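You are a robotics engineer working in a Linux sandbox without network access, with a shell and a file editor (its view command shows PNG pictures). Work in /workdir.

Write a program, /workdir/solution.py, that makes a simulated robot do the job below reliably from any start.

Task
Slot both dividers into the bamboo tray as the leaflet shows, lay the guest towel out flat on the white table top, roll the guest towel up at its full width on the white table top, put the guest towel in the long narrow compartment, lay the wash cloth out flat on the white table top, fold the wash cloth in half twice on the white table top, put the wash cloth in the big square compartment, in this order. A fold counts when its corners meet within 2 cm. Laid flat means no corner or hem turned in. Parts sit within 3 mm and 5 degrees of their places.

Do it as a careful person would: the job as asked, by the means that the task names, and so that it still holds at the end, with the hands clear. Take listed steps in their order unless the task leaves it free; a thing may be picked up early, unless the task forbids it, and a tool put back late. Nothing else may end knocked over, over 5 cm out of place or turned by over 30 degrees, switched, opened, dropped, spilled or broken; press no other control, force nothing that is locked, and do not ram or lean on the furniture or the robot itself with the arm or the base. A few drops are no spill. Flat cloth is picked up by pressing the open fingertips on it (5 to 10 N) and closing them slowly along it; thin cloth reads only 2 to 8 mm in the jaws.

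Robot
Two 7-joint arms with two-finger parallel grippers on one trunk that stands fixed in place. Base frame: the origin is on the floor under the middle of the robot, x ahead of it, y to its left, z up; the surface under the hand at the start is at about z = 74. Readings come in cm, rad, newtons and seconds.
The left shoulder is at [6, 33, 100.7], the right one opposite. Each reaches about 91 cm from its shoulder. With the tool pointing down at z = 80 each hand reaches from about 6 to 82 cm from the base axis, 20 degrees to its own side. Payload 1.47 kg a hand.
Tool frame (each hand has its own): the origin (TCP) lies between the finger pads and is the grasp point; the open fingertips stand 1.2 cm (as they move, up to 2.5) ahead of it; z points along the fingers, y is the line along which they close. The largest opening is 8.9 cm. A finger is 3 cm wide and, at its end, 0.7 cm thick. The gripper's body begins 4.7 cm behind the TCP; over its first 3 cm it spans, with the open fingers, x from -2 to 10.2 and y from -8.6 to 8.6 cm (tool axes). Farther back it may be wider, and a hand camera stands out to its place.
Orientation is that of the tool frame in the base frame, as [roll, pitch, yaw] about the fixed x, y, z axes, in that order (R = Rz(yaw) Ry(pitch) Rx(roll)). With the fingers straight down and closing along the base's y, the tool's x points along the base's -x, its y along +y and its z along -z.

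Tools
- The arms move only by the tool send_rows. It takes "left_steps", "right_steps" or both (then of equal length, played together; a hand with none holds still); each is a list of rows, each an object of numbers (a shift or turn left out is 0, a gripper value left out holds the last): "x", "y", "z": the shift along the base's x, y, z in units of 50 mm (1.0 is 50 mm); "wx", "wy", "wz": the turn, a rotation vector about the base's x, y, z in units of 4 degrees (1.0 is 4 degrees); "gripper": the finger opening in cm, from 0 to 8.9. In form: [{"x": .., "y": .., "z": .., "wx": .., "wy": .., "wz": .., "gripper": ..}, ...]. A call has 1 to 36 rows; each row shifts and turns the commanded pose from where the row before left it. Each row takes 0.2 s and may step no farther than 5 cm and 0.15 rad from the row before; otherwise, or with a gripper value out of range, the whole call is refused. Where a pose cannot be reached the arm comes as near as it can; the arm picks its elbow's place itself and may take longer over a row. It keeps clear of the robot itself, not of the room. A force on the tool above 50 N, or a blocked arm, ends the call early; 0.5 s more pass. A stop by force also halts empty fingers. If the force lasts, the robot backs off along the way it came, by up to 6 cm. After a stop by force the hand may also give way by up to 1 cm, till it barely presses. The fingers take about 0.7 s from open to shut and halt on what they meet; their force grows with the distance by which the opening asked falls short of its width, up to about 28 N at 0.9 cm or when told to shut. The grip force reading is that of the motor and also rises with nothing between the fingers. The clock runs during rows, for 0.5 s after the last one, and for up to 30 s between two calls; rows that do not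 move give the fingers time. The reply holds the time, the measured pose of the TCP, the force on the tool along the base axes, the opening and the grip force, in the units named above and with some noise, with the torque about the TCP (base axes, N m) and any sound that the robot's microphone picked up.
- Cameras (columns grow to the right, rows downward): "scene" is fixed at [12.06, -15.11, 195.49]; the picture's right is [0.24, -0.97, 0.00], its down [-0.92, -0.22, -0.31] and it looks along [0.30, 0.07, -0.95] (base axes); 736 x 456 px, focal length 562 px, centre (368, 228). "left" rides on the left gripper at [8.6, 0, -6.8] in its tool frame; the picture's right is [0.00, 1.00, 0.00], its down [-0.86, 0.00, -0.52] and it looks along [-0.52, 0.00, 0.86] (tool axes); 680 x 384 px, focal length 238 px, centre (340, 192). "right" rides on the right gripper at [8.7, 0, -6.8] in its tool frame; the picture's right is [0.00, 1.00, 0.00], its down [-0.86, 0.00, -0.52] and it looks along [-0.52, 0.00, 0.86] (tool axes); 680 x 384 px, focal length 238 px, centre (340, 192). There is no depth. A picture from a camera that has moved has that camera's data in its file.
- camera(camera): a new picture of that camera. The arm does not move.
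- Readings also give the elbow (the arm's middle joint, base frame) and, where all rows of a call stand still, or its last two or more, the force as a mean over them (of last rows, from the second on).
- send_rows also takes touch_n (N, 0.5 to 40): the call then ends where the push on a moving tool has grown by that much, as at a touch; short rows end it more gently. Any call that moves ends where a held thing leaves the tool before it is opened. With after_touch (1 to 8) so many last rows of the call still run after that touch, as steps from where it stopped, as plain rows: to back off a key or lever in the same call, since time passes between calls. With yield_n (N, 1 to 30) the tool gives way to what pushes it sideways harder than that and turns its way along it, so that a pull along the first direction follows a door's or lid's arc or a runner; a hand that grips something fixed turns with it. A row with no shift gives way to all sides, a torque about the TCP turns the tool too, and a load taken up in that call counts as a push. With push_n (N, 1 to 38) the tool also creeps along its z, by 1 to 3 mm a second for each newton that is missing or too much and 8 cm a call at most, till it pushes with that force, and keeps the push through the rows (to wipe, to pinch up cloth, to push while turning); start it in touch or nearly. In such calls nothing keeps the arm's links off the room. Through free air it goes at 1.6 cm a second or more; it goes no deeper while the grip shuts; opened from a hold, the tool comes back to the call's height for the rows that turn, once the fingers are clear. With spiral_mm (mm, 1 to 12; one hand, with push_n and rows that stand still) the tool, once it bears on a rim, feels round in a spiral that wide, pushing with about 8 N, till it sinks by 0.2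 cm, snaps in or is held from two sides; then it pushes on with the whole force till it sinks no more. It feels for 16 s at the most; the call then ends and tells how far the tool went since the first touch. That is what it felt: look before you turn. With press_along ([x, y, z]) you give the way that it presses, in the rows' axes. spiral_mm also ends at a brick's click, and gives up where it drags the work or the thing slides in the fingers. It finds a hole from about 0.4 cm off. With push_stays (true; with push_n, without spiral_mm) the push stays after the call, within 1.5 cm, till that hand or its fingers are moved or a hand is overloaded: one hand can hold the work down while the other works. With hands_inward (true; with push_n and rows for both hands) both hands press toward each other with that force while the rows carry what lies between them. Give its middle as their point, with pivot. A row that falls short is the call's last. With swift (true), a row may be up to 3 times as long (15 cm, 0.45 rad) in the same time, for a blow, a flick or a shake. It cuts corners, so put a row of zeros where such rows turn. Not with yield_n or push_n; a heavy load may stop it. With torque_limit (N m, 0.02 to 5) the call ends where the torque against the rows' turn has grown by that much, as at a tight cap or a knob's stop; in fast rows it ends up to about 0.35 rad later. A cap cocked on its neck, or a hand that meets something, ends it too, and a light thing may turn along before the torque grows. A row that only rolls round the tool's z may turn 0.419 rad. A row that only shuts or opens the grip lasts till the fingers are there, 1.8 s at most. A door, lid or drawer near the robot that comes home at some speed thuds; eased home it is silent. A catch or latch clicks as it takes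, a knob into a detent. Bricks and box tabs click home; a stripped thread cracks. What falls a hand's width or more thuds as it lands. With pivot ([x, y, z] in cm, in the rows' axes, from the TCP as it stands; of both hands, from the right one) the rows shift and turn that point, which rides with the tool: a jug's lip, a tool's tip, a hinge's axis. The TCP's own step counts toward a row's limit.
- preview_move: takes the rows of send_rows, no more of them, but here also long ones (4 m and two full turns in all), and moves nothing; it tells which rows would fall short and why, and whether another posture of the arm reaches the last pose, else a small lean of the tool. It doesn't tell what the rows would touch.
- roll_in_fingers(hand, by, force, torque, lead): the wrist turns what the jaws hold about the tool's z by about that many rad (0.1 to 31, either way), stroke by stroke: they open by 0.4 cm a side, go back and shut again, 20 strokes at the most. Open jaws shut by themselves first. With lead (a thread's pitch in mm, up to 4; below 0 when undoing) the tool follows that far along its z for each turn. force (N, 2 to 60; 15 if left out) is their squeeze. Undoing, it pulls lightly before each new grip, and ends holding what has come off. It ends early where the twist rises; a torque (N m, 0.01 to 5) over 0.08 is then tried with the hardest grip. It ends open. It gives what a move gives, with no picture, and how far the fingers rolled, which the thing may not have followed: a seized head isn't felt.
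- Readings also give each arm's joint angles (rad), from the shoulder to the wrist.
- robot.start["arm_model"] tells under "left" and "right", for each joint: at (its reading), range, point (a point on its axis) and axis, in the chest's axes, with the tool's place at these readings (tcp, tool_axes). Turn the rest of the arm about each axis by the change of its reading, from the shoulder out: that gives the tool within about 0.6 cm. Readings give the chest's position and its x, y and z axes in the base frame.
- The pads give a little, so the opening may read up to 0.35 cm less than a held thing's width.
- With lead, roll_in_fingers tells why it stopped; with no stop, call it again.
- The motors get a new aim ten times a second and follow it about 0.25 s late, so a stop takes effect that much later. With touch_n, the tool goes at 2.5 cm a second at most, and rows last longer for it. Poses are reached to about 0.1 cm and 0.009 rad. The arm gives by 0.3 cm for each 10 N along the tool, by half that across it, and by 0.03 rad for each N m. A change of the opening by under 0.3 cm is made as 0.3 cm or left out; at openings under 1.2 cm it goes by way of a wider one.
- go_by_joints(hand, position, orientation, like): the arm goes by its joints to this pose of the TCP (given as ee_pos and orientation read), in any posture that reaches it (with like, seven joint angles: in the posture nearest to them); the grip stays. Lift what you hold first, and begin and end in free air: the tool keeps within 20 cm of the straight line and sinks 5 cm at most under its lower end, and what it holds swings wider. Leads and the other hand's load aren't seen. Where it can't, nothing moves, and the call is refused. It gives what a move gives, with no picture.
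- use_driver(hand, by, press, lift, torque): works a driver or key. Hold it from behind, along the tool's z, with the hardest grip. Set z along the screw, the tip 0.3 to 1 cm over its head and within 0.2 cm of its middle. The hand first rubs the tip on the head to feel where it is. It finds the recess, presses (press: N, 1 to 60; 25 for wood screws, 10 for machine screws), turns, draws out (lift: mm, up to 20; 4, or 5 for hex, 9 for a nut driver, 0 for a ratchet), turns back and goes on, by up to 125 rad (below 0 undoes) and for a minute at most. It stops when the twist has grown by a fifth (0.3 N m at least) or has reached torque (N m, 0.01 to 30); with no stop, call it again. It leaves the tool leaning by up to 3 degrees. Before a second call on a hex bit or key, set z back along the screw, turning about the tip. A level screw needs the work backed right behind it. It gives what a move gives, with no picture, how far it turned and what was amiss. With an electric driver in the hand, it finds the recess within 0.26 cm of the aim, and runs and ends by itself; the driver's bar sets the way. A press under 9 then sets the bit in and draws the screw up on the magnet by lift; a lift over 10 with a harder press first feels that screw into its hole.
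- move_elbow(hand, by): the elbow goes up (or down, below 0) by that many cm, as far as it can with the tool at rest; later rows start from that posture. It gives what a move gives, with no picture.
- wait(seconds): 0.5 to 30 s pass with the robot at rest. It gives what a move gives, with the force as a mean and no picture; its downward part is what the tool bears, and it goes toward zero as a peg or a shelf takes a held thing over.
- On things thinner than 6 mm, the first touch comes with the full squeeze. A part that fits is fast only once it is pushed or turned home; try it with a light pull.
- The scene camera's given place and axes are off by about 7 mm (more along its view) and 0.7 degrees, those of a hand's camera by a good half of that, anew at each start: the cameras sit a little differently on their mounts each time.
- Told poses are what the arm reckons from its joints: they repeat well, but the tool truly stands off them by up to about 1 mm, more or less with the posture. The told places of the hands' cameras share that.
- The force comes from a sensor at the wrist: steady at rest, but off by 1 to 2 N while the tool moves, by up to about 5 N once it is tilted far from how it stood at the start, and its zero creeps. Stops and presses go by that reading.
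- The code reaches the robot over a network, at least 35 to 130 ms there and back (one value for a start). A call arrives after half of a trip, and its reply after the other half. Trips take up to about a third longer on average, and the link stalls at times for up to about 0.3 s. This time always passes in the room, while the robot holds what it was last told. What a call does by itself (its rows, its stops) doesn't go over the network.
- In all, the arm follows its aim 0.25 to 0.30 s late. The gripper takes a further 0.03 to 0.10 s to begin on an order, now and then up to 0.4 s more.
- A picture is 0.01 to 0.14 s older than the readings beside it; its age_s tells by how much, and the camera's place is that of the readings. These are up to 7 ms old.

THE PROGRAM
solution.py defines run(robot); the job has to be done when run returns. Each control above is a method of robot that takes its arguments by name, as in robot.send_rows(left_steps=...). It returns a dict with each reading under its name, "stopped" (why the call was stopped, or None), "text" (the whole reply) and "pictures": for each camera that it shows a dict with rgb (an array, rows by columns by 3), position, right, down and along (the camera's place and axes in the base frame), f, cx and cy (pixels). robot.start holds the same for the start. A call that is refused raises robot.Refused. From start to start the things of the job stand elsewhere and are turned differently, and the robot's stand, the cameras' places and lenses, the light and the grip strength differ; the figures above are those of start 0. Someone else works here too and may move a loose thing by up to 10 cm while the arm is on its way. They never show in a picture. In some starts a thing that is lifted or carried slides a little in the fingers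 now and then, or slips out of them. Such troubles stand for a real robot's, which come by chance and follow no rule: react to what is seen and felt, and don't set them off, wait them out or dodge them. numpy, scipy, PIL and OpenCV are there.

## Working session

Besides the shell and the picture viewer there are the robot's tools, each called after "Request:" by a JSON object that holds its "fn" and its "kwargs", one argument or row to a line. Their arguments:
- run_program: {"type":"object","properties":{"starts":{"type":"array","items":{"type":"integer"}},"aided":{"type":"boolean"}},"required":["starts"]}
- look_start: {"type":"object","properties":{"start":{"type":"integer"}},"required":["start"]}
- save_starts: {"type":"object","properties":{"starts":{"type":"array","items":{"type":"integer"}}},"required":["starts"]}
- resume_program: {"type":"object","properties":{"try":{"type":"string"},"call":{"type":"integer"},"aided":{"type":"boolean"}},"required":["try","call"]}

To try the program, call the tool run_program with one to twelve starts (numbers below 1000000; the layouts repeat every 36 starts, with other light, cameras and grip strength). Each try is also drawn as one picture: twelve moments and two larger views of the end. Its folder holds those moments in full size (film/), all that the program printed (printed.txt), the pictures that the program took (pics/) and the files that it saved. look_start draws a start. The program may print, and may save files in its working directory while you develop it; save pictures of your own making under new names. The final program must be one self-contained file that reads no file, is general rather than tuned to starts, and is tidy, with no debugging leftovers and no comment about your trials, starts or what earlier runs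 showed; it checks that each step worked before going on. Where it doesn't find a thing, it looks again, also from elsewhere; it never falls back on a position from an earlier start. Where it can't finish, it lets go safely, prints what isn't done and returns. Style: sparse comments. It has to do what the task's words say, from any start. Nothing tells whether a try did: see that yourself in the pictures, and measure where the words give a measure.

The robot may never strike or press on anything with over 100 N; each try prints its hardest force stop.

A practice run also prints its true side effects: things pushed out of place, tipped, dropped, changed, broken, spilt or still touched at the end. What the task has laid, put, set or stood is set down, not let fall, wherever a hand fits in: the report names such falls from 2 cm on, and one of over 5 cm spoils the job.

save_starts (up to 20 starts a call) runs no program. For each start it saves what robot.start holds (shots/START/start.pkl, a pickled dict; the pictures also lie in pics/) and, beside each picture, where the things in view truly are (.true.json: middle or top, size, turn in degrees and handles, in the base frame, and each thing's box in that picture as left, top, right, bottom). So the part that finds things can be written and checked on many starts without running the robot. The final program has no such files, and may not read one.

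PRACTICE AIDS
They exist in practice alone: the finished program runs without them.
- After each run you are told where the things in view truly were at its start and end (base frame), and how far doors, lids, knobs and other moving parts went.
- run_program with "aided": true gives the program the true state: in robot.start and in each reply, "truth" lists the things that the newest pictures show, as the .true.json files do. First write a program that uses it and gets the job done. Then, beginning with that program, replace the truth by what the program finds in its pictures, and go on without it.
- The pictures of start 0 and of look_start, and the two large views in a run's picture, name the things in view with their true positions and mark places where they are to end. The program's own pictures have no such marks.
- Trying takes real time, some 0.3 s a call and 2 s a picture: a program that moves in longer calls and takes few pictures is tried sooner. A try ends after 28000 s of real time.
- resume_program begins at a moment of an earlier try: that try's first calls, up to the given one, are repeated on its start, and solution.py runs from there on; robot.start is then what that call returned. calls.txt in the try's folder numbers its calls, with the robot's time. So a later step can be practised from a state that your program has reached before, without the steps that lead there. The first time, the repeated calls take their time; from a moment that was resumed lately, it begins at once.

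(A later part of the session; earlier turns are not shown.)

Request:
{"fn": "run_program", "kwargs": {
  "starts": [748,784,820,856,892,928,964,1000,1036,1072,1108,1144],
  "aided": true
}}

```text
start 748: the program ran to its end; ended at 471 s after 191 calls; force stops 0; side effects: none; picture: runs/056_start748/film.png
truly, at the start (base frame, cm): bamboo tray middle [59.2, -64.4, 76.2], turned -89.0 degrees; long divider middle [68.7, -29.4, 76.9], turned -93.0 degrees; short divider middle [64.1, -29.1, 76.9], turned -93.0 degrees; guest towel middle [47.0, 15.9, 76.1], its own corners [[36.2, 11.0, 74.5], [50.2, 5.6, 77.1], [59.4, 7.1, 74.7], [40.1, 19.5, 76.4]], 28% lying open; white table top top [69.0, -20.0, 74.0], turned -90.0 degrees; long narrow compartment top [59.0, -54.4, 74.6], turned -89.0 degrees; wash cloth middle [76.2, 13.7, 75.9], its own corners [[86.8, 5.0, 74.3], [77.9, 16.0, 74.2], [74.1, 24.6, 74.3], [68.1, 5.5, 74.8]], 33% lying open; big square compartment top [52.8, -69.6, 74.6], turned -89.0 degrees; divider rack middle [66.5, -30.0, 74.9], turned -93.0 degrees
truly, at the end (base frame, cm): bamboo tray middle [59.2, -64.4, 76.2], turned -89.0 degrees; long divider middle [68.7, -29.4, 76.9], turned -93.0 degrees; short divider middle [64.1, -29.1, 76.9], turned -93.0 degrees; guest towel middle [42.6, 4.1, 75.3], its own corners [[50.1, 15.7, 76.1], [38.0, -8.2, 75.7], [41.4, -12.1, 74.3], [56.6, 9.6, 74.3]], 36% lying open; white table top top [69.0, -20.0, 74.0], turned -90.0 degrees; long narrow compartment top [59.0, -54.4, 74.6], turned -89.0 degrees; wash cloth middle [80.1, 40.1, 75.7], its own corners [[93.8, 42.3, 74.3], [79.5, 43.1, 74.3], [69.2, 44.8, 74.3], [82.4, 28.9, 74.8]], 34% lying open; big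 square compartment top [52.8, -69.6, 74.6], turned -89.0 degrees

start 784: the program ran to its end; ended at 444 s after 187 calls; force stops 0; side effects: none; picture: runs/056_start784/film.png
truly, at the start (base frame, cm): bamboo tray middle [59.2, -64.5, 76.2], turned -89.0 degrees; long divider middle [68.7, -29.4, 76.9], turned -93.0 degrees; short divider middle [64.1, -29.1, 76.9], turned -93.0 degrees; guest towel middle [47.0, 15.9, 76.1], its own corners [[36.2, 11.0, 74.5], [50.2, 5.6, 77.1], [59.4, 7.1, 74.7], [40.1, 19.5, 76.4]], 28% lying open; white table top top [69.0, -20.0, 74.0], turned -90.0 degrees; long narrow compartment top [59.0, -54.4, 74.6], turned -89.0 degrees; wash cloth middle [76.2, 13.7, 75.9], its own corners [[86.8, 5.0, 74.3], [77.9, 16.0, 74.2], [74.1, 24.6, 74.3], [68.1, 5.5, 74.8]], 33% lying open; big square compartment top [52.8, -69.6, 74.6], turned -89.0 degrees; divider rack middle [66.5, -30.0, 74.9], turned -93.0 degrees
truly, at the end (base frame, cm): bamboo tray middle [59.2, -64.5, 76.2], turned -89.0 degrees; long divider middle [68.7, -29.4, 76.9], turned -93.0 degrees; short divider middle [64.1, -29.1, 76.9], turned -93.0 degrees; guest towel middle [43.0, 1.9, 75.4], its own corners [[48.9, 13.6, 76.7], [38.0, -10.5, 75.6], [44.9, -14.4, 74.3], [56.6, 10.3, 74.3]], 39% lying open; white table top top [69.0, -20.0, 74.0], turned -90.0 degrees; long narrow compartment top [59.0, -54.4, 74.6], turned -89.0 degrees; wash cloth middle [78.9, 39.5, 75.7], its own corners [[92.1, 42.9, 74.3], [78.7, 42.3, 74.3], [70.4, 45.8, 74.3], [80.6, 27.5, 74.8]], 34% lying open; big square compartment top [52.8, -69.6, 74.6], turned -89.0 degrees

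start 820: the program ran to its end; ended at 468 s after 189 calls; force stops 0; side effects: none; picture: runs/056_start820/film.png
truly, at the start (base frame, cm): bamboo tray middle [59.2, -64.5, 76.2], turned -89.0 degrees; long divider middle [68.7, -29.4, 76.9], turned -93.0 degrees; short divider middle [64.1, -29.1, 76.9], turned -93.0 degrees; guest towel middle [47.0, 15.9, 76.1], its own corners [[36.2, 11.0, 74.5], [50.2, 5.6, 77.1], [59.4, 7.1, 74.7], [40.1, 19.5, 76.4]], 28% lying open; white table top top [69.0, -20.0, 74.0], turned -90.0 degrees; long narrow compartment top [59.0, -54.4, 74.6], turned -89.0 degrees; wash cloth middle [76.2, 13.7, 75.9], its own corners [[86.8, 5.0, 74.3], [77.9, 16.0, 74.2], [74.1, 24.6, 74.3], [68.1, 5.5, 74.8]], 33% lying open; big square compartment top [52.8, -69.6, 74.6], turned -89.0 degrees
truly, at the end (base frame, cm): bamboo tray middle [59.2, -64.5, 76.2], turned -89.0 degrees; long divider middle [68.7, -29.4, 76.9], turned -93.0 degrees; short divider middle [64.1, -29.1, 76.9], turned -93.0 degrees; guest towel middle [51.4, 2.5, 75.1], its own corners [[51.4, 15.8, 75.7], [42.2, -9.1, 74.9], [64.4, -10.6, 74.3], [62.1, 16.6, 74.3]], 49% lying open; white table top top [69.0, -20.0, 74.0], turned -90.0 degrees; long narrow compartment top [59.0, -54.4, 74.6], turned -89.0 degrees; wash cloth middle [80.0, 41.0, 75.7], its own corners [[92.4, 46.3, 74.3], [78.7, 43.9, 74.3], [68.6, 44.2, 74.3], [84.5, 29.1, 74.8]], 36% lying open; big square compartment top [52.8, -69.6, 74.6], turned -89.0 degrees

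start 856: the program ran to its end; ended at 475 s after 195 calls; force stops 0; side effects: none; picture: runs/056_start856/film.png
truly, at the start (base frame, cm): bamboo tray middle [59.2, -64.5, 76.2], turned -89.0 degrees; long divider middle [68.7, -29.4, 76.9], turned -93.0 degrees; short divider middle [64.1, -29.1, 76.9], turned -93.0 degrees; guest towel middle [47.0, 15.9, 76.1], its own corners [[36.2, 11.0, 74.5], [50.2, 5.6, 77.1], [59.4, 7.1, 74.7], [40.1, 19.5, 76.4]], 28% lying open; white table top top [69.0, -20.0, 74.0], turned -90.0 degrees; long narrow compartment top [59.0, -54.4, 74.6], turned -89.0 degrees; wash cloth middle [76.2, 13.7, 75.9], its own corners [[86.8, 5.0, 74.3], [77.9, 16.0, 74.2], [74.1, 24.6, 74.3], [68.1, 5.5, 74.8]], 33% lying open; big square compartment top [52.8, -69.6, 74.6], turned -89.0 degrees; divider rack middle [66.5, -30.0, 74.9], turned -93.0 degrees
truly, at the end (base frame, cm): bamboo tray middle [59.2, -64.5, 76.2], turned -89.0 degrees; long divider middle [68.7, -29.4, 76.9], turned -93.0 degrees; short divider middle [64.1, -29.1, 76.9], turned -93.0 degrees; guest towel middle [52.4, 0.7, 74.9], its own corners [[53.7, 17.2, 75.0], [40.0, -6.2, 74.8], [54.1, -18.6, 74.3], [72.3, 1.6, 74.3]], 60% lying open; white table top top [69.0, -20.0, 74.0], turned -90.0 degrees; long narrow compartment top [59.0, -54.4, 74.6], turned -89.0 degrees; wash cloth middle [79.7, 40.5, 75.7], its own corners [[93.7, 42.2, 74.3], [79.3, 43.5, 74.3], [70.5, 46.5, 74.3], [81.3, 29.3, 75.0]], 33% lying open; big square compartment top [52.8, -69.6, 74.6], turned -89.0 degrees

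start 892: the program ran to its end; ended at 455 s after 191 calls; force stops 0; side effects: none; picture: runs/056_start892/film.png
truly, at the start (base frame, cm): bamboo tray middle [59.2, -64.5, 76.2], turned -89.0 degrees; long divider middle [68.7, -29.4, 76.9], turned -93.0 degrees; short divider middle [64.1, -29.1, 76.9], turned -93.0 degrees; guest towel middle [47.0, 15.9, 76.1], its own corners [[36.2, 11.0, 74.5], [50.2, 5.6, 77.1], [59.4, 7.1, 74.7], [40.1, 19.5, 76.4]], 28% lying open; white table top top [69.0, -20.0, 74.0], turned -90.0 degrees; long narrow compartment top [59.0, -54.4, 74.6], turned -89.0 degrees; wash cloth middle [76.2, 13.7, 75.9], its own corners [[86.8, 5.0, 74.3], [77.9, 16.0, 74.2], [74.1, 24.6, 74.3], [68.1, 5.5, 74.8]], 33% lying open; big square compartment top [52.8, -69.6, 74.6], turned -89.0 degrees
truly, at the end (base frame, cm): bamboo tray middle [59.2, -64.5, 76.2], turned -89.0 degrees; long divider middle [68.7, -29.4, 76.9], turned -93.0 degrees; short divider middle [64.1, -29.1, 76.9], turned -93.0 degrees; guest towel middle [46.4, 7.4, 75.1], its own corners [[47.7, 21.3, 74.9], [49.0, -4.1, 75.9], [55.9, -6.1, 74.3], [53.9, 20.7, 74.3]], 40% lying open; white table top top [69.0, -20.0, 74.0], turned -90.0 degrees; long narrow compartment top [59.0, -54.4, 74.6], turned -89.0 degrees; wash cloth middle [79.8, 40.1, 75.7], its own corners [[93.7, 42.0, 74.3], [79.3, 43.1, 74.3], [70.2, 46.2, 74.3], [81.3, 28.4, 74.8]], 35% lying open; big square compartment top [52.8, -69.6, 74.6], turned -89.0 degrees

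start 928: the program ran to its end; ended at 463 s after 199 calls; force stops 0; side effects: guest towel on the floor; picture: runs/056_start928/film.png
truly, at the start (base frame, cm): bamboo tray middle [59.2, -64.5, 76.2], turned -89.0 degrees; long divider middle [68.7, -29.4, 76.9], turned -93.0 degrees; short divider middle [64.1, -29.1, 76.9], turned -93.0 degrees; guest towel middle [47.0, 15.9, 76.1], its own corners [[36.2, 11.0, 74.5], [50.2, 5.6, 77.1], [59.4, 7.1, 74.7], [40.1, 19.5, 76.4]], 28% lying open; white table top top [69.0, -20.0, 74.0], turned -90.0 degrees; long narrow compartment top [59.0, -54.4, 74.6], turned -89.0 degrees; wash cloth middle [76.2, 13.7, 75.9], its own corners [[86.8, 5.0, 74.3], [77.9, 16.0, 74.2], [74.1, 24.6, 74.3], [68.1, 5.5, 74.8]], 33% lying open; big square compartment top [52.8, -69.6, 74.6], turned -89.0 degrees; divider rack middle [66.5, -30.0, 74.9], turned -93.0 degrees
truly, at the end (base frame, cm): bamboo tray middle [59.2, -64.5, 76.2], turned -89.0 degrees; long divider middle [68.7, -29.4, 76.9], turned -93.0 degrees; short divider middle [64.1, -29.1, 76.9], turned -93.0 degrees; guest towel middle [32.0, 9.4, 1.7], its own corners [[29.3, 3.6, 2.8], [37.8, 18.3, 0.9], [38.2, 0.3, 0.7], [30.1, -5.7, 0.3]], 30% lying open; white table top top [69.0, -20.0, 74.0], turned -90.0 degrees; long narrow compartment top [59.0, -54.4, 74.6], turned -89.0 degrees; wash cloth middle [79.9, 40.4, 75.7], its own corners [[94.1, 42.1, 74.3], [79.2, 43.1, 74.3], [70.8, 46.5, 74.3], [82.7, 28.7, 74.8]], 35% lying open; big square compartment top [52.8, -69.6, 74.6], turned -89.0 degrees

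start 964: the program crashed; ended at 288 s after 113 calls; force stops 0; side effects: guest towel is still touched; picture: runs/056_start964/film.png
truly, at the start (base frame, cm): bamboo tray middle [59.2, -64.5, 76.2], turned -89.0 degrees; long divider middle [68.7, -29.4, 76.9], turned -93.0 degrees; short divider middle [64.1, -29.1, 76.9], turned -93.0 degrees; guest towel middle [47.0, 15.9, 76.1], its own corners [[36.2, 11.0, 74.5], [50.2, 5.6, 77.1], [59.4, 7.1, 74.7], [40.1, 19.5, 76.4]], 28% lying open; white table top top [69.0, -20.0, 74.0], turned -90.0 degrees; long narrow compartment top [59.0, -54.4, 74.6], turned -89.0 degrees; wash cloth middle [76.2, 13.7, 75.9], its own corners [[86.8, 5.0, 74.3], [77.9, 16.0, 74.2], [74.1, 24.6, 74.3], [68.1, 5.5, 74.8]], 33% lying open; big square compartment top [52.8, -69.6, 74.6], turned -89.0 degrees
truly, at the end (base frame, cm): bamboo tray middle [59.2, -64.5, 76.2], turned -89.0 degrees; long divider middle [68.7, -29.4, 76.9], turned -93.0 degrees; short divider middle [64.1, -29.1, 76.9], turned -93.0 degrees; guest towel middle [55.5, 2.1, 74.4], its own corners [[35.8, 15.5, 74.3], [37.1, -9.4, 76.1], [74.4, -12.3, 74.3], [75.4, 15.3, 74.4]], 97% lying open; white table top top [69.0, -20.0, 74.0], turned -90.0 degrees; long narrow compartment top [59.0, -54.4, 74.6], turned -89.0 degrees; wash cloth middle [79.7, 40.0, 75.7], its own corners [[93.4, 42.5, 74.3], [79.0, 43.0, 74.3], [68.8, 45.0, 74.3], [82.0, 28.6, 74.8]], 35% lying open; big square compartment top [52.8, -69.6, 74.6], turned -89.0 degrees; divider rack middle [66.5, -30.0, 74.9], turned -93.0 degrees
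Traceback (most recent call last):
  File "solution.py", line 18, in run
    experiment(robot,V[(START//36-20)%12])
    ~~~~~~~~~~^^^^^^^^^^^^^^^^^^^^^^^^^^^^
  File "/workdir/dev/x_roll.py", line 39, in experiment
    sh=c.flatten(w); c.turn_hem(sh); sh=c.look(); c.flip(sh,sh.track(AHEAD))
                     ~~~~~~~~~~^^^^
  File "/workdir/src/towel.py", line 22, in turn_hem
    self.stroke(track, ABREAST, [(s + 3.1, 2.5, 0, 0), (s + 5.8, 3.6, -0.3, 0), (s + 8.5, 3.2, -0.6, 0), (*end, 0)], 8)
    ~~~~~~~~~~~^^^^^^^^^^^^^^^^^^^^^^^^^^^^^^^^^^^^^^^^^^^^^^^^^^^^^^^^^^^^^^^^^^^^^^^^^^^^^^^^^^^^^^^^^^^^^^^^^^^^^^^^
  File "/workdir/src/cloth.py", line 199, in stroke
    self.b.go({h: [self.reaching(h, at(track.point(s + ds, t), TABLE + z), self.yaws[h], track.u * lean, grip,
    ~~~~~~~~~^^^^^^^^^^^^^^^^^^^^^^^^^^^^^^^^^^^^^^^^^^^^^^^^^^^^^^^^^^^^^^^^^^^^^^^^^^^^^^^^^^^^^^^^^^^^^^^^^
  File "/workdir/src/core.py", line 224, in go
    stop = self.send(rows)
  File "/workdir/dev/hooks.py", line 23, in send
    try: r=_send(self,rows,**o)
           ~~~~~^^^^^^^^^^^^^^^
  File "/workdir/src/core.py", line 209, in send
    raise Slipped(reply["stopped"])
core.Slipped: stopped in row 3 (left hand): the held thing left the tool; the commanded pose is now the measured one

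start 1000: the program ran to its end; ended at 534 s after 209 calls; force stops 0; side effects: none; picture: runs/056_start1000/film.png
truly, at the start (base frame, cm): bamboo tray middle [59.2, -64.5, 76.2], turned -89.0 degrees; long divider middle [68.7, -29.4, 76.9], turned -93.0 degrees; short divider middle [64.1, -29.1, 76.9], turned -93.0 degrees; guest towel middle [47.0, 15.9, 76.1], its own corners [[36.2, 11.0, 74.5], [50.2, 5.6, 77.1], [59.4, 7.1, 74.7], [40.1, 19.5, 76.4]], 28% lying open; white table top top [69.0, -20.0, 74.0], turned -90.0 degrees; long narrow compartment top [59.0, -54.4, 74.6], turned -89.0 degrees; wash cloth middle [76.2, 13.7, 75.9], its own corners [[86.8, 5.0, 74.3], [77.9, 16.0, 74.2], [74.1, 24.6, 74.3], [68.1, 5.5, 74.8]], 33% lying open; big square compartment top [52.8, -69.6, 74.6], turned -89.0 degrees; divider rack middle [66.5, -30.0, 74.9], turned -93.0 degrees
truly, at the end (base frame, cm): bamboo tray middle [59.2, -64.5, 76.2], turned -89.0 degrees; long divider middle [68.7, -29.4, 76.9], turned -93.0 degrees; short divider middle [64.1, -29.1, 76.9], turned -93.0 degrees; guest towel middle [47.9, 3.3, 75.2], its own corners [[42.6, 16.8, 77.0], [41.9, -10.3, 76.6], [61.7, -10.8, 74.3], [62.2, 16.9, 74.4]], 55% lying open; white table top top [69.0, -20.0, 74.0], turned -90.0 degrees; long narrow compartment top [59.0, -54.4, 74.6], turned -89.0 degrees; wash cloth middle [80.0, 39.6, 75.7], its own corners [[93.9, 40.9, 74.3], [79.6, 42.5, 74.3], [69.6, 45.8, 74.3], [81.3, 28.3, 74.8]], 35% lying open; big square compartment top [52.8, -69.6, 74.6], turned -89.0 degrees

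start 1036: the program ran to its end; ended at 465 s after 193 calls; force stops 0; side effects: none; picture: runs/056_start1036/film.png
truly, at the start (base frame, cm): bamboo tray middle [59.2, -64.4, 76.2], turned -89.0 degrees; long divider middle [68.7, -29.4, 76.9], turned -93.0 degrees; short divider middle [64.1, -29.1, 76.9], turned -93.0 degrees; guest towel middle [47.0, 15.9, 76.1], its own corners [[36.2, 11.0, 74.5], [50.2, 5.6, 77.1], [59.4, 7.1, 74.7], [40.1, 19.5, 76.4]], 28% lying open; white table top top [69.0, -20.0, 74.0], turned -90.0 degrees; long narrow compartment top [59.0, -54.4, 74.6], turned -89.0 degrees; wash cloth middle [76.2, 13.7, 75.9], its own corners [[86.8, 5.0, 74.3], [77.9, 16.0, 74.2], [74.1, 24.6, 74.3], [68.1, 5.5, 74.8]], 33% lying open; big square compartment top [52.8, -69.6, 74.6], turned -89.0 degrees
truly, at the end (base frame, cm): bamboo tray middle [59.2, -64.4, 76.2], turned -89.0 degrees; long divider middle [68.7, -29.4, 76.9], turned -93.0 degrees; short divider middle [64.1, -29.1, 76.9], turned -93.0 degrees; guest towel middle [45.9, 3.6, 74.7], its own corners [[38.2, 17.9, 74.7], [39.6, -9.2, 75.2], [59.4, -11.2, 74.3], [61.0, 16.0, 74.3]], 60% lying open; white table top top [69.0, -20.0, 74.0], turned -90.0 degrees; long narrow compartment top [59.0, -54.4, 74.6], turned -89.0 degrees; wash cloth middle [79.6, 40.0, 75.7], its own corners [[93.1, 42.2, 74.3], [79.1, 42.9, 74.3], [69.2, 45.3, 74.3], [82.8, 28.5, 74.9]], 34% lying open; big square compartment top [52.8, -69.6, 74.6], turned -89.0 degrees

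start 1072: the program ran to its end; ended at 484 s after 206 calls; force stops 0; side effects: none; picture: runs/056_start1072/film.png
truly, at the start (base frame, cm): bamboo tray middle [59.2, -64.5, 76.2], turned -89.0 degrees; long divider middle [68.7, -29.4, 76.9], turned -93.0 degrees; short divider middle [64.1, -29.1, 76.9], turned -93.0 degrees; guest towel middle [47.0, 15.9, 76.1], its own corners [[36.2, 11.0, 74.5], [50.2, 5.6, 77.1], [59.4, 7.1, 74.7], [40.1, 19.5, 76.4]], 28% lying open; white table top top [69.0, -20.0, 74.0], turned -90.0 degrees; long narrow compartment top [59.0, -54.4, 74.6], turned -89.0 degrees; wash cloth middle [76.2, 13.7, 75.9], its own corners [[86.8, 5.0, 74.3], [77.9, 16.0, 74.2], [74.1, 24.6, 74.3], [68.1, 5.5, 74.8]], 33% lying open; big square compartment top [52.8, -69.6, 74.6], turned -89.0 degrees; divider rack middle [66.5, -30.0, 74.9], turned -93.0 degrees
truly, at the end (base frame, cm): bamboo tray middle [59.2, -64.5, 76.2], turned -89.0 degrees; long divider middle [68.7, -29.4, 76.9], turned -93.0 degrees; short divider middle [64.1, -29.1, 76.9], turned -93.0 degrees; guest towel middle [68.5, 11.5, 75.0], its own corners [[63.2, 23.3, 75.7], [68.6, -3.0, 75.9], [83.1, 2.9, 74.3], [73.8, 28.3, 74.3]], 46% lying open; white table top top [69.0, -20.0, 74.0], turned -90.0 degrees; long narrow compartment top [59.0, -54.4, 74.6], turned -89.0 degrees; wash cloth middle [80.6, 40.4, 75.6], its own corners [[94.4, 43.4, 74.3], [79.7, 43.5, 74.3], [68.7, 44.1, 74.3], [84.5, 28.6, 74.8]], 37% lying open; big square compartment top [52.8, -69.6, 74.6], turned -89.0 degrees

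start 1108: the program ran to its end; ended at 445 s after 183 calls; force stops 0; side effects: none; picture: runs/056_start1108/film.png
truly, at the start (base frame, cm): bamboo tray middle [59.2, -64.5, 76.2], turned -89.0 degrees; long divider middle [68.7, -29.4, 76.9], turned -93.0 degrees; short divider middle [64.1, -29.1, 76.9], turned -93.0 degrees; guest towel middle [47.0, 15.9, 76.1], its own corners [[36.2, 11.0, 74.5], [50.2, 5.6, 77.1], [59.4, 7.1, 74.7], [40.1, 19.5, 76.4]], 28% lying open; white table top top [69.0, -20.0, 74.0], turned -90.0 degrees; long narrow compartment top [59.0, -54.4, 74.6], turned -89.0 degrees; wash cloth middle [76.2, 13.7, 75.9], its own corners [[86.8, 5.0, 74.3], [77.9, 16.0, 74.2], [74.1, 24.6, 74.3], [68.1, 5.5, 74.8]], 33% lying open; big square compartment top [52.8, -69.6, 74.6], turned -89.0 degrees; divider rack middle [66.5, -30.0, 74.9], turned -93.0 degrees
truly, at the end (base frame, cm): bamboo tray middle [59.2, -64.5, 76.2], turned -89.0 degrees; long divider middle [68.7, -29.4, 76.9], turned -93.0 degrees; short divider middle [64.1, -29.1, 76.9], turned -93.0 degrees; guest towel middle [61.5, 2.9, 75.4], its own corners [[61.2, 16.2, 75.4], [65.6, -8.9, 75.5], [67.3, -12.5, 74.3], [69.3, 15.1, 74.3]], 32% lying open; white table top top [69.0, -20.0, 74.0], turned -90.0 degrees; long narrow compartment top [59.0, -54.4, 74.6], turned -89.0 degrees; wash cloth middle [79.6, 41.3, 75.6], its own corners [[92.9, 44.5, 74.3], [78.3, 44.0, 74.3], [68.6, 44.6, 74.3], [83.8, 29.7, 74.8]], 35% lying open; big square compartment top [52.8, -69.6, 74.6], turned -89.0 degrees

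start 1144: the program ran to its end; ended at 467 s after 193 calls; force stops 0; side effects: none; picture: runs/056_start1144/film.png
truly, at the start (base frame, cm): bamboo tray middle [59.2, -64.4, 76.2], turned -89.0 degrees; long divider middle [68.7, -29.4, 76.9], turned -93.0 degrees; short divider middle [64.1, -29.1, 76.9], turned -93.0 degrees; guest towel middle [47.0, 15.9, 76.1], its own corners [[36.2, 11.0, 74.5], [50.2, 5.6, 77.1], [59.4, 7.1, 74.7], [40.1, 19.5, 76.4]], 28% lying open; white table top top [69.0, -20.0, 74.0], turned -90.0 degrees; long narrow compartment top [59.0, -54.4, 74.6], turned -89.0 degrees; wash cloth middle [76.2, 13.7, 75.9], its own corners [[86.8, 5.0, 74.3], [77.9, 16.0, 74.2], [74.1, 24.6, 74.3], [68.1, 5.5, 74.8]], 33% lying open; big square compartment top [52.8, -69.6, 74.6], turned -89.0 degrees; divider rack middle [66.5, -30.0, 74.9], turned -93.0 degrees
truly, at the end (base frame, cm): bamboo tray middle [59.2, -64.4, 76.2], turned -89.0 degrees; long divider middle [68.7, -29.4, 76.9], turned -93.0 degrees; short divider middle [64.1, -29.1, 76.9], turned -93.0 degrees; guest towel middle [50.0, 4.0, 74.7], its own corners [[41.6, 17.3, 74.9], [42.1, -9.9, 74.9], [65.1, -9.5, 74.3], [64.8, 18.1, 74.3]], 63% lying open; white table top top [69.0, -20.0, 74.0], turned -90.0 degrees; long narrow compartment top [59.0, -54.4, 74.6], turned -89.0 degrees; wash cloth middle [79.9, 40.2, 75.7], its own corners [[93.6, 42.9, 74.3], [79.2, 43.2, 74.3], [67.7, 43.8, 74.3], [82.3, 28.7, 74.8]], 35% lying open; big square compartment top [52.8, -69.6, 74.6], turned -89.0 degrees
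```

```bash
cd /workdir; ls; wc -l src/*.py; ls dev; python3 dev/sm.py 056
```

```text
dev
pics
runs
shots
solution.py
src
start0
  239 src/bench.py
  482 src/cloth.py
  253 src/core.py
   21 src/main.py
  330 src/sight.py
  136 src/towel.py
   68 src/wash.py
  319 src/wood.py
 1848 total
__pycache__
a.png
build.py
cloth_v1.py
clothlog.py
drv_flat.py
drv_full.py
drv_wood.py
dv.py
ed.py
hooks.py
lg.sh
m0.png
m1.png
m2.png
mont.py
off.py
rows.py
sheet.py
sm.py
t_div.py
t_flat.py
t_pinch.py
t_wood.py
tab.py
vs.py
x_fold.py
x_roll.py
== 748: lane(33.50,49.50,37,-9.80) 1w.32 2w.33 park 3g.28 W 4g.82 T 5g1.00 @174s [flat 6:31.3x27.9 F 7:26.8x27.9 8g.55 9g.48 10g.46 11g.36 12g.35 13g.35
== 784: lane(34.50,49.75,38,-11) 1w.33 2w.34 park 3g.28 W 4g.83 T 5g1.00 @161s [flat 6:31.5x27.8 F 7:26.0x27.9 8g.61 9g.59 10g.50 11g.47 12g.43 13g.39
== 820: lane(33.75,50,37.25,-9.50) 1w.32 2w.35 park 3g.28 W 4g.81 T 5g1.00 @173s [flat 6:32.8x27.9 F 7:26.4x28.3 8g.58 9g.55 10g.52 11g.52 12g.51 13g.49
== 856: lane(34.25,50,37.75,-9.80) 1w.32 2w.32 park 3g.28 W 4g.81 T 5g1.00 @173s [flat 6:31.5x27.7 F 7:27.0x27.9 8g.58 9g.58 10g.61 11g.62 12g.62 13g.59
== 892: lane(34,49.75,37.50,-9.20) 1w.32 2w.33 park 3g.28 W 4g.81 T 5g1.00 @174s [flat 6:31.5x27.7 F 7:27.0x27.9 8g.57 9g.50 10g.40 11g.41 12g.40 13g.40
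== 928: lane(33.75,50.25,37.25,-9.80) 1w.33 2w.35 park 3g.28 W 4g.82 T 5g1.00 @172s [flat 6:31.9x27.9 F 7:26.9x27.9 8g.63 9g.57 10g.53 11g.48 12g.50 13g.04 !r !r !r
== 964: lane(33.50,49.75,37,-10.70) 1w.32 2w.34 park 3g.28 W 4g.86 T 5g.95 W 6g.94 T 7g1.01 @266s [flat SLIPPED
== 1000: lane(33.50,49.50,37,-10.40) 1w.33 2w.33 park 3g.28 W 4g.81 T 5g1.00 W 6g1.01 @216s [flat 7:31.4x27.8 F 8:27.3x27.8 9g.67 10g.65 11g.59 12g.66 13g.58 14g.56
== 1036: lane(34.25,49.75,37.75,-9.20) 1w.31 2w.32 park 3g.28 W 4g.83 T 5g1.00 @176s [flat 6:31.2x27.8 F 7:26.6x27.8 8g.61 9g.60 10g.60 11g.60 12g.60 13g.60
== 1072: lane(34.25,50.50,37.75,-8.30) 1w.32 2w.35 park 3g.28 W 4g.83 T 5g.98 W 6g1.00 @211s [flat 7:29.6x27.8 F 8:25.3x27.8 9g.58 10g.54 11g.48 12g.46 13g.45 !r !r 14g.44
== 1108: lane(34,50.25,37.50,-8.90) 1w.32 2w.34 park 3g.28 W 4g.80 T 5g1.00 @170s [flat 6:31.5x27.7 F 7:26.8x27.9 8g.66 9g.55 10g.47 11g.40 12g.35 13g.31
== 1144: lane(33.75,49.75,37.25,-9.50) 1w.32 2w.33 park 3g.28 W 4g.82 T 5g1.01 @172s [flat 6:31.6x27.7 F 7:27.4x27.9 8g.65 9g.63 10g.63 11g.63 12g.63 13g.63
```

```bash
cd /workdir; cat src/core.py src/bench.py
```

```text
import collections
import itertools
import math
import re

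import cv2
import numpy as np
from scipy import ndimage
from scipy.spatial import distance
from scipy.spatial.transform import Rotation

HANDS = ("left", "right")
UP = np.array([0.0, 0.0, 1.0])
OPEN = 8.9


class Failed(Exception):
    pass


class Slipped(Exception):
    pass


class Blocked(Exception):
    pass


# ---------------------------------------------------------------- geometry

def vec(*v):
    return np.array(v, float)


def unit(v):
    v = np.asarray(v, float)
    return v / max(np.linalg.norm(v), 1e-9)


def norm(v):
    return float(np.linalg.norm(v))


def heading(a):
    return vec(math.cos(a), math.sin(a))


def angle(v):
    return math.atan2(v[1], v[0])


def perp(v):
    return vec(-v[1], v[0])


def wrap(a, period=2 * math.pi):
    return (a + period / 2) % period - period / 2


def at(xy, z):
    return vec(xy[0], xy[1], z)


def turn(rotvec):
    return Rotation.from_rotvec(rotvec).as_matrix()


def rotvec(R):
    return Rotation.from_matrix(R).as_rotvec()


def down(yaw, lean=None):
    """Fingers down, camera toward `yaw`; `lean` tips the fingers that way by its length in rad."""
    c, s = math.cos(yaw), math.sin(yaw)
    R = np.array([[c, s, 0], [s, -c, 0], [0, 0, -1.0]])
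    return R if lean is None else turn(vec(lean[1], -lean[0], 0)) @ R


def split(R):
    """The (yaw, lean) that `down` turns into R."""
    z = R[:, 2]
    lean = unit(z[:2]) * math.acos(np.clip(-z[2], -1, 1))
    return angle((turn(vec(-lean[1], lean[0], 0)) @ R)[:, 0]), lean


def project(pic, pts):
    d = np.asarray(pts, float) - pic["position"]
    depth = np.maximum(d @ pic["along"], 1e-3)
    return np.stack([pic["cx"] + pic["f"] * (d @ pic["right"]) / depth,
                     pic["cy"] + pic["f"] * (d @ pic["down"]) / depth], -1) - 0.5


def rays(pic, px):
    px = np.asarray(px, float) + 0.5
    return (pic["along"] + (px[..., :1] - pic["cx"]) / pic["f"] * pic["right"]
            + (px[..., 1:] - pic["cy"]) / pic["f"] * pic["down"])


def on_plane(pic, px, z):
    d = rays(pic, px)
    return pic["position"] + d * ((z - pic["position"][2]) / np.minimum(d[..., 2:], -1e-3))


# ---------------------------------------------------------------- arms

def axis_turn(a, q):
    K = np.array([[0, -a[2], a[1]], [a[2], 0, -a[0]], [-a[1], a[0], 0]])
    return np.eye(3) + math.sin(q) * K + (1 - math.cos(q)) * K @ K


class Kinematics:
    def __init__(self, model, chest):
        self.q0 = np.array(model["at"])
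        self.low, self.high = np.array(model["range"]).T
        self.points = np.array(model["point"]) + chest
        self.axes = np.array([unit(a) for a in model["axis"]])
        self.tcp = np.array(model["tcp"]) + chest
        self.tool = Rotation.from_matrix(np.array(model["tool_axes"]).T).as_matrix()
        self.shoulder = self.points[0]
        wrist = self.points[5]
        self.arm = norm(self.points[3] - self.shoulder) + norm(wrist - self.points[3])
        offset = self.tcp - wrist
        self.along = float(offset @ self.tool[:, 2])
        self.aside = math.sqrt(max(norm(offset) ** 2 - self.along ** 2, 0))

    def forward(self, q):
        R, t, points, axes = np.eye(3), np.zeros(3), [], []
        for p, a, dq in zip(self.points, self.axes, q - self.q0):
            points.append(R @ p + t)
            axes.append(R @ a)
            step = axis_turn(a, dq)
            t = t + R @ (p - step @ p)
            R = R @ step
        return R @ self.tcp + t, R @ self.tool, np.array(points), np.array(axes)

    def slack(self, p, R):
        """How much farther the arm could stretch at this pose."""
        v = p - R[:, 2] * self.along - self.shoulder
        axial = float(v @ R[:, 2])
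        radial = math.sqrt(max(v @ v - axial ** 2, 0))
        return self.arm - math.hypot(axial, radial - self.aside)


class Rig:
    """Both arms. A pose is [x, y, z, yaw, lean x, lean y, opening]."""

    def __init__(self, robot):
        self.robot = robot
        self.now = robot.start
        chest = np.array(self.now["chest position"])
        self.arms = {h: Kinematics(self.now["arm_model"][h], chest) for h in HANDS}
        self.grip = {h: min(self.now[h + "_grip_width"], OPEN) for h in HANDS}
        self.short_row = None

    def tool(self, hand):
        return (np.array(self.now[hand + "_ee_pos"], float),
                Rotation.from_euler("xyz", self.now[hand + "_orientation"]).as_matrix())

    def bearing(self, hand, p):
        """The yaw at which the last joint stands near its middle."""
        return angle(np.asarray(p)[:2] - self.arms[hand].shoulder[:2]) + (0.2 if hand == "right" else -0.2)

    def pose(self, hand):
        p, R = self.tool(hand)
        yaw, lean = split(R)
        q7 = self.now[hand + "_joint angles"][6]
        guess = self.bearing(hand, p) + (q7 if hand == "left" else -q7)
        return vec(*p, guess + wrap(yaw - guess), *lean, self.grip[hand])

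    def width(self, hand):
        return self.now[hand + "_grip_width"]

    def force(self, hand):
        return np.array(self.now[hand + "_force"], float)

    def take(self, reply):
        self.now = {**self.now, **reply}
        return reply

    def rows(self, paths, speed):
        last = {h: self.pose(h) for h in paths}
        rows, legs = {h: [] for h in paths}, []
        for k in range(len(next(iter(paths.values())))):
            count = 1
            for h in paths:
                d = paths[h][k] - last[h]
                count = max(count, norm(d[:3]) / min(speed * 0.2, 4.9),
                            (abs(d[3]) + norm(d[4:6])) / min(0.145, 0.03 + speed * 0.012))
            count = math.ceil(count - 1e-6)
            legs += [k] * count
            for h in paths:
                a, b = last[h], np.asarray(paths[h][k], float)
                for i in range(count):
                    u, v = a + (b - a) * i / count, a + (b - a) * (i + 1) / count
                    w = rotvec(down(v[3], v[4:6]) @ down(u[3], u[4:6]).T) / math.radians(4)
                    d = (v - u)[:3] / 5
                    rows[h].append(dict(zip(("x", "y", "z", "wx", "wy", "wz", "gripper"),
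                                            map(float, (*d, *w, np.clip(v[6], 0, OPEN))))))
                last[h] = b
        return rows, legs

    def send(self, rows, **options):
        for k in range(0, len(next(iter(rows.values()))), 36):
            reply = self.take(self.robot.send_rows(**{h + "_steps": r[k:k + 36] for h, r in rows.items()}, **options))
            for h, r in rows.items():
                for row in r[k:k + 36]:
                    self.grip[h] = row.get("gripper", self.grip[h])
            if "left the tool" in (reply["stopped"] or ""):
                raise Slipped(reply["stopped"])
            short = re.search(r"out of reach[^:]*: row (\d+)", reply["text"])
            if reply["stopped"] or short:
                self.short_row = k + int(short[1]) - 1 if short else None
                return reply["stopped"] or "out of reach"
        return None

    def move(self, paths, speed=22, **options):
        return self.send(self.rows({h: np.atleast_2d(p) for h, p in paths.items()}, speed)[0], **options)

    def go(self, paths, speed=24):
        """A move that should meet nothing. A waypoint out of reach is passed as nearly as may be."""
        paths = {h: np.atleast_2d(p) for h, p in paths.items()}
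        while len(next(iter(paths.values()))):
            rows, legs = self.rows(paths, speed)
            stop = self.send(rows)
            if not stop:
                return
            if "out of reach" not in stop:
                raise Blocked(stop)
            paths = {h: p[legs[self.short_row] + 1:] for h, p in paths.items()}

    def feel(self, hand):
        """Force and torque on the tool at rest."""
        self.send({hand: [{}, {}]})
        return self.force(hand), np.array(self.now[hand + "_wrist_torque"], float)

    def picture(self, camera):
        return self.take(self.robot.camera(camera=camera))["pictures"][camera]


def tip_reach(opening):
    """How far the fingertips stand ahead of the TCP."""
    return float(np.interp(opening, [0, 2, 3, 4.5, 6, 7.5, OPEN], [2.5, 2.55, 2.5, 2.36, 2.1, 1.73, 1.23]))


def pose(p, yaw, lean=(0, 0), grip=OPEN):
    return vec(*p, yaw, *lean, grip)


def moved(P, dx=0.0, dy=0.0, dz=0.0, grip=None):
    Q = P + vec(dx, dy, dz, 0, 0, 0, 0)
    if grip is not None:
        Q[6] = grip
    return Q
from sight import *

# ---------------------------------------------------------------- looking and travelling

EYE = vec(8.65, 0, -6.8)
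GAZE = 0.54  # the lean at which a hand's camera looks straight down
REST = {"left": vec(28, 60, 106), "right": vec(28, -62, 106)}


def eye_pose(eye, yaw, tilt=0.0, grip=OPEN):
    """The pose that has the camera at `eye`, looking down and `tilt` toward `yaw`."""
    lean = heading(yaw) * (GAZE + tilt)
    return pose(eye - down(yaw, lean) @ EYE, yaw, lean, grip)


def frame(P):
    return P[:3], down(P[3], P[4:6])


def backed(P, by, grip=None):
    return moved(P, *(frame(P)[1][:, 2] * -by), grip=grip)


class Bench(Rig):
    """The arms with their cameras, and what is known of the table."""

    def __init__(self, robot):
        super().__init__(robot)
        self.white, self.mount = {}, {h: np.zeros(6) for h in HANDS}
        self.tray = self.near = self.left = self.front = self.lane = None

    def laden(self, hand):
        return self.width(hand) > 0.12 and self.grip[hand] < max(2.9, self.width(hand) - 0.12)

    def slack(self, hand, P):
        return self.arms[hand].slack(*frame(P))

    def wrist(self, hand, P):
        return P[:3] - frame(P)[1][:, 2] * self.arms[hand].along

    def twist(self, hand, P):
        return abs(P[3] - self.bearing(hand, P))

    def yaw(self, hand, p, a, period=2 * math.pi):
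        """The heading `a`, give or take whole periods, that turns the wrist least."""
        middle = self.bearing(hand, p)
        return middle + wrap(a - middle, period)

    def clearance(self, places, yaws):
        """The gap between two upright hands at these places, and between their wrists and forearms."""
        grippers, arms = [], []
        for hand, xy, yaw in zip(HANDS, places, yaws):
            ahead, back = heading(yaw), unit(self.arms[hand].shoulder[:2] - xy)
            grippers.append([xy + ahead * x + perp(ahead) * y for x, y in ((0, -5.5), (0, 0), (0, 5.5), (8, -2.5), (8, 2.5))])
            arms.append([xy + back * x for x in (0, 7.6, 15, 22)])
        return min(distance.cdist(*grippers).min() - 7.0, distance.cdist(*arms).min() - 12.5)

    def within_reach(self, hand, P, margin=1.5):
        P = P.copy()
        while self.slack(hand, P) < margin:
            P[:2] += unit(self.arms[hand].shoulder[:2] - P[:2]) * 0.5
        while self.wrist(hand, P)[0] < 15 and norm(self.wrist(hand, P) - self.arms[hand].shoulder) < 26:
            P[0] += 0.5
        return P

    def settle(self, paths):
        for _ in range(2):
            if any(norm(self.pose(h)[:3] - P[:3]) + 16 * norm(self.pose(h)[3:6] - P[3:6]) > 0.06
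                   for h, P in paths.items()):
                self.go(paths, 8)

    def travel(self, goals, height=90, speed=24):
        """Up to `height` if lower, across, and down to the goals."""
        paths = {}
        for hand, goal in goals.items():
            here = self.pose(hand)
            paths[hand] = [self.within_reach(hand, moved(P, dz=max(height - P[2], 0)), 0.3) for P in (here, goal)] + [goal]
        self.go(paths, speed)

    def unwind(self, hand, P):
        """Go to the high pose P by the joints if the elbow has wandered from above the arm's line."""
        q = self.now[hand + "_joint angles"]
        side = -1 if hand == "left" else 1
        bearing = angle(P[:2] - self.arms[hand].shoulder[:2])
        if abs(q[2]) < 0.8 and abs(q[0] - side * bearing) < 1.1 and abs(q[4]) < 1.5:
            return
        here = self.pose(hand)
        self.go({hand: self.within_reach(hand, moved(here, dz=max(103 - here[2], 0)))})
        try:
            self.take(self.robot.go_by_joints(
                hand=hand, position=P[:3].tolist(), orientation=Rotation.from_matrix(frame(P)[1]).as_euler("xyz").tolist(),
                like=[side * bearing, 0.0, 0.0, 1.8, 0.0, 1.5, float(side * (bearing - P[3]))]))
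        except self.robot.Refused:
            pass

    def rest_pose(self, hand):
        return pose(REST[hand], self.bearing(hand, REST[hand]))

    def rest(self, *hands):
        goals = {h: self.rest_pose(h) for h in hands if norm(self.pose(h)[:3] - REST[h]) > 1}
        if goals:
            self.travel(goals, 96)

    def letting_go(self, hand, opening):
        """The way to open the jaws and draw them back."""
        P = self.pose(hand)
        clear = backed(P, 7, opening)
        clear[4] = min(clear[4], max(clear[0] - 45, 0) / 30)
        return [moved(P, grip=g) for g in (max(opening / 2, P[6]), opening, opening)] + [self.within_reach(hand, clear, 0.3)]

    def withdraw(self, hand, opening):
        """Let go and go to rest, with the elbow raised if the arm is in its own way."""
        for _ in range(3):
            try:
                if self.pose(hand)[2] < 96 or self.laden(hand):
                    self.go({hand: self.letting_go(hand, min(opening, OPEN))}, 12)
                return self.rest(hand)
            except Slipped:
                pass
            except Blocked:
                self.take(self.robot.move_elbow(hand=hand, by=10))
        raise Failed(f"the {hand} arm is stuck")

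    def put_down(self, hand):
        """Set down whatever the hand still holds where it is, and take the hand clear."""
        try:
            if self.laden(hand):
                self.move({hand: moved(self.pose(hand), dz=TABLE + 2 - self.pose(hand)[2])}, touch_n=4)
        except Slipped:
            pass
        self.withdraw(hand, self.width(hand) + 2.5)

    def finish(self):
        for hand in HANDS:
            try:
                self.put_down(hand)
            except (Failed, self.robot.Refused):
                print(f"The {hand} hand could not be taken clear.")

    def see(self, hand):
        pic = self.picture(hand)
        if hand not in self.white:
            self.white[hand] = white_of(pic)
        return View(pic, self.white[hand], self.mount[hand])

    def look(self, hand, P, height=92):
        P = moved(P, grip=self.grip[hand]) if self.laden(hand) else P
        self.travel({hand: self.within_reach(hand, P)}, height)
        self.send({hand: [{}]})
        return self.see(hand)

    def look_down(self, hand, xy, height=34, yaw=None):
        """A view from nearly straight above `xy`, clear of the fingers."""
        yaw = self.bearing(hand, xy) if yaw is None else yaw
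        return self.look(hand, eye_pose(at(xy - heading(yaw) * 0.2 * height, TABLE + height), yaw))

    def aimed(self, hand, xy, yaw, height=46):
        """A pose whose camera has all round `xy` in sight, from as nearly above it as the arm reaches."""
        eye = at(xy - heading(yaw) * 6, TABLE + height)
        while True:
            P = eye_pose(eye, yaw, math.atan2((xy - eye[:2]) @ heading(yaw) - 8, height))
            if self.slack(hand, P) > 1.5:
                return self.within_reach(hand, P)
            eye[:2] += unit(self.arms[hand].shoulder[:2] - eye[:2])

    def overviews(self, hand):
        """Wide views of the table, one after another, for as long as they are wanted."""
        side = 1 if hand == "left" else -1
        for x, y, tilt in ((42, 30, 0.2), (34, 45, 0.2), (55, 10, 0.2), (40, 20, -0.1)):
            P = eye_pose(vec(x, side * y, 125), 0, tilt)
            self.unwind(hand, P)
            yield self.look(hand, P, 104)

    def survey(self):
        self.travel({h: eye_pose(vec(42, y, 125), 0, 0.2) for h, y in zip(HANDS, (30, -30))}, 108)
        for view in self.overviews("left"):
            self.near, self.left = table_edges(view)
            if self.near and self.left:
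                break
        else:
            raise Failed("the table's edges were not found")
        self.find_tray()
        self.rest("left")
        self.calibrate()

    def find_tray(self):
        for view in self.overviews("right"):
            self.tray = find_tray(view)
            if self.tray:
                return view
        raise Failed("the tray was not found")

    def calibrate(self):
        """Find how each camera sits on its hand, and the tray's exact place, from views all round the tray."""
        for _ in range(3):
            middle, bearing = self.tray.p[:2], self.bearing("right", self.tray.p)
            views = [self.look("right", pose(at(middle + heading(bearing + a) * 5.5, z), bearing + a))
                     for a, z in ((-2.1, 106), (-0.3, 93), (2.1, 104))]
            views.append(self.look_down("right", middle, 42))
            tray, share, mount = fit(self.tray, views, WOOD, SLIDING, (16, 8, 4, 2, 2), np.zeros(6))
            tray = right_way_tray(tray, views)
            if tray and share > 0.75:
                self.tray, self.mount["right"] = tray, mount
                return
            self.find_tray()
        raise Failed("the tray could not be measured")

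    def track_tray(self, view):
        """Bring the tray's place up to date. False if the view does not show it clearly."""
        tray, share, _ = fit(self.tray, [view], WOOD, SLIDING + vec(0, 0, 0.1, 0.003, 0.003, 0), (10, 5, 2))
        if share > 0.84:
            self.tray = Box.standing(TRAY, tray.p, tray.yaw)
        return share > 0.84

    def refind_tray(self):
        """Look for the tray afresh, wherever it has been moved to."""
        old, view = self.tray, self.look_down("right", self.tray.p[:2], 48)
        self.tray = find_tray(view)
        if not self.tray:
            view = self.find_tray()
        self.tray = self.tray if abs(wrap(self.tray.yaw - old.yaw)) < math.pi / 2 else self.tray.reversed()
        self.track_tray(view)

    def find_lane(self):
        """The free strip of the table that both hands reach best: its near end and its right side."""
        self.rest("right")
        self.front, self.lane = max(self.near + 3.5, 37), -13.0
        self.widen_lane(next(self.overviews("left")), 0)

    def widen_lane(self, view, least):
        """Keep the lane clear of the rack and the tray, if they stand in it by more than `least`."""
        kinds = view.kinds(WHOLE.points(TABLE + 1))
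        cloth = ndimage.binary_dilation(WHOLE.opened(kinds >= GREEN, 1.5), WHOLE.disc(4))
        x, y = WHOLE.xy[..., 0], WHOLE.xy[..., 1]
        wood = np.isin(kinds, WOOD) & ~cloth & (x > self.near) & (x < self.front + 48) & (y < self.left - 40)
        wood = np.any(WHOLE.pieces(wood, 4) + [wood & False], 0)
        lane = np.max((y + np.where(x < self.front + 20, 6.0, 3.5))[wood], initial=self.lane)
        if lane > self.lane + least:
            self.lane = lane
```

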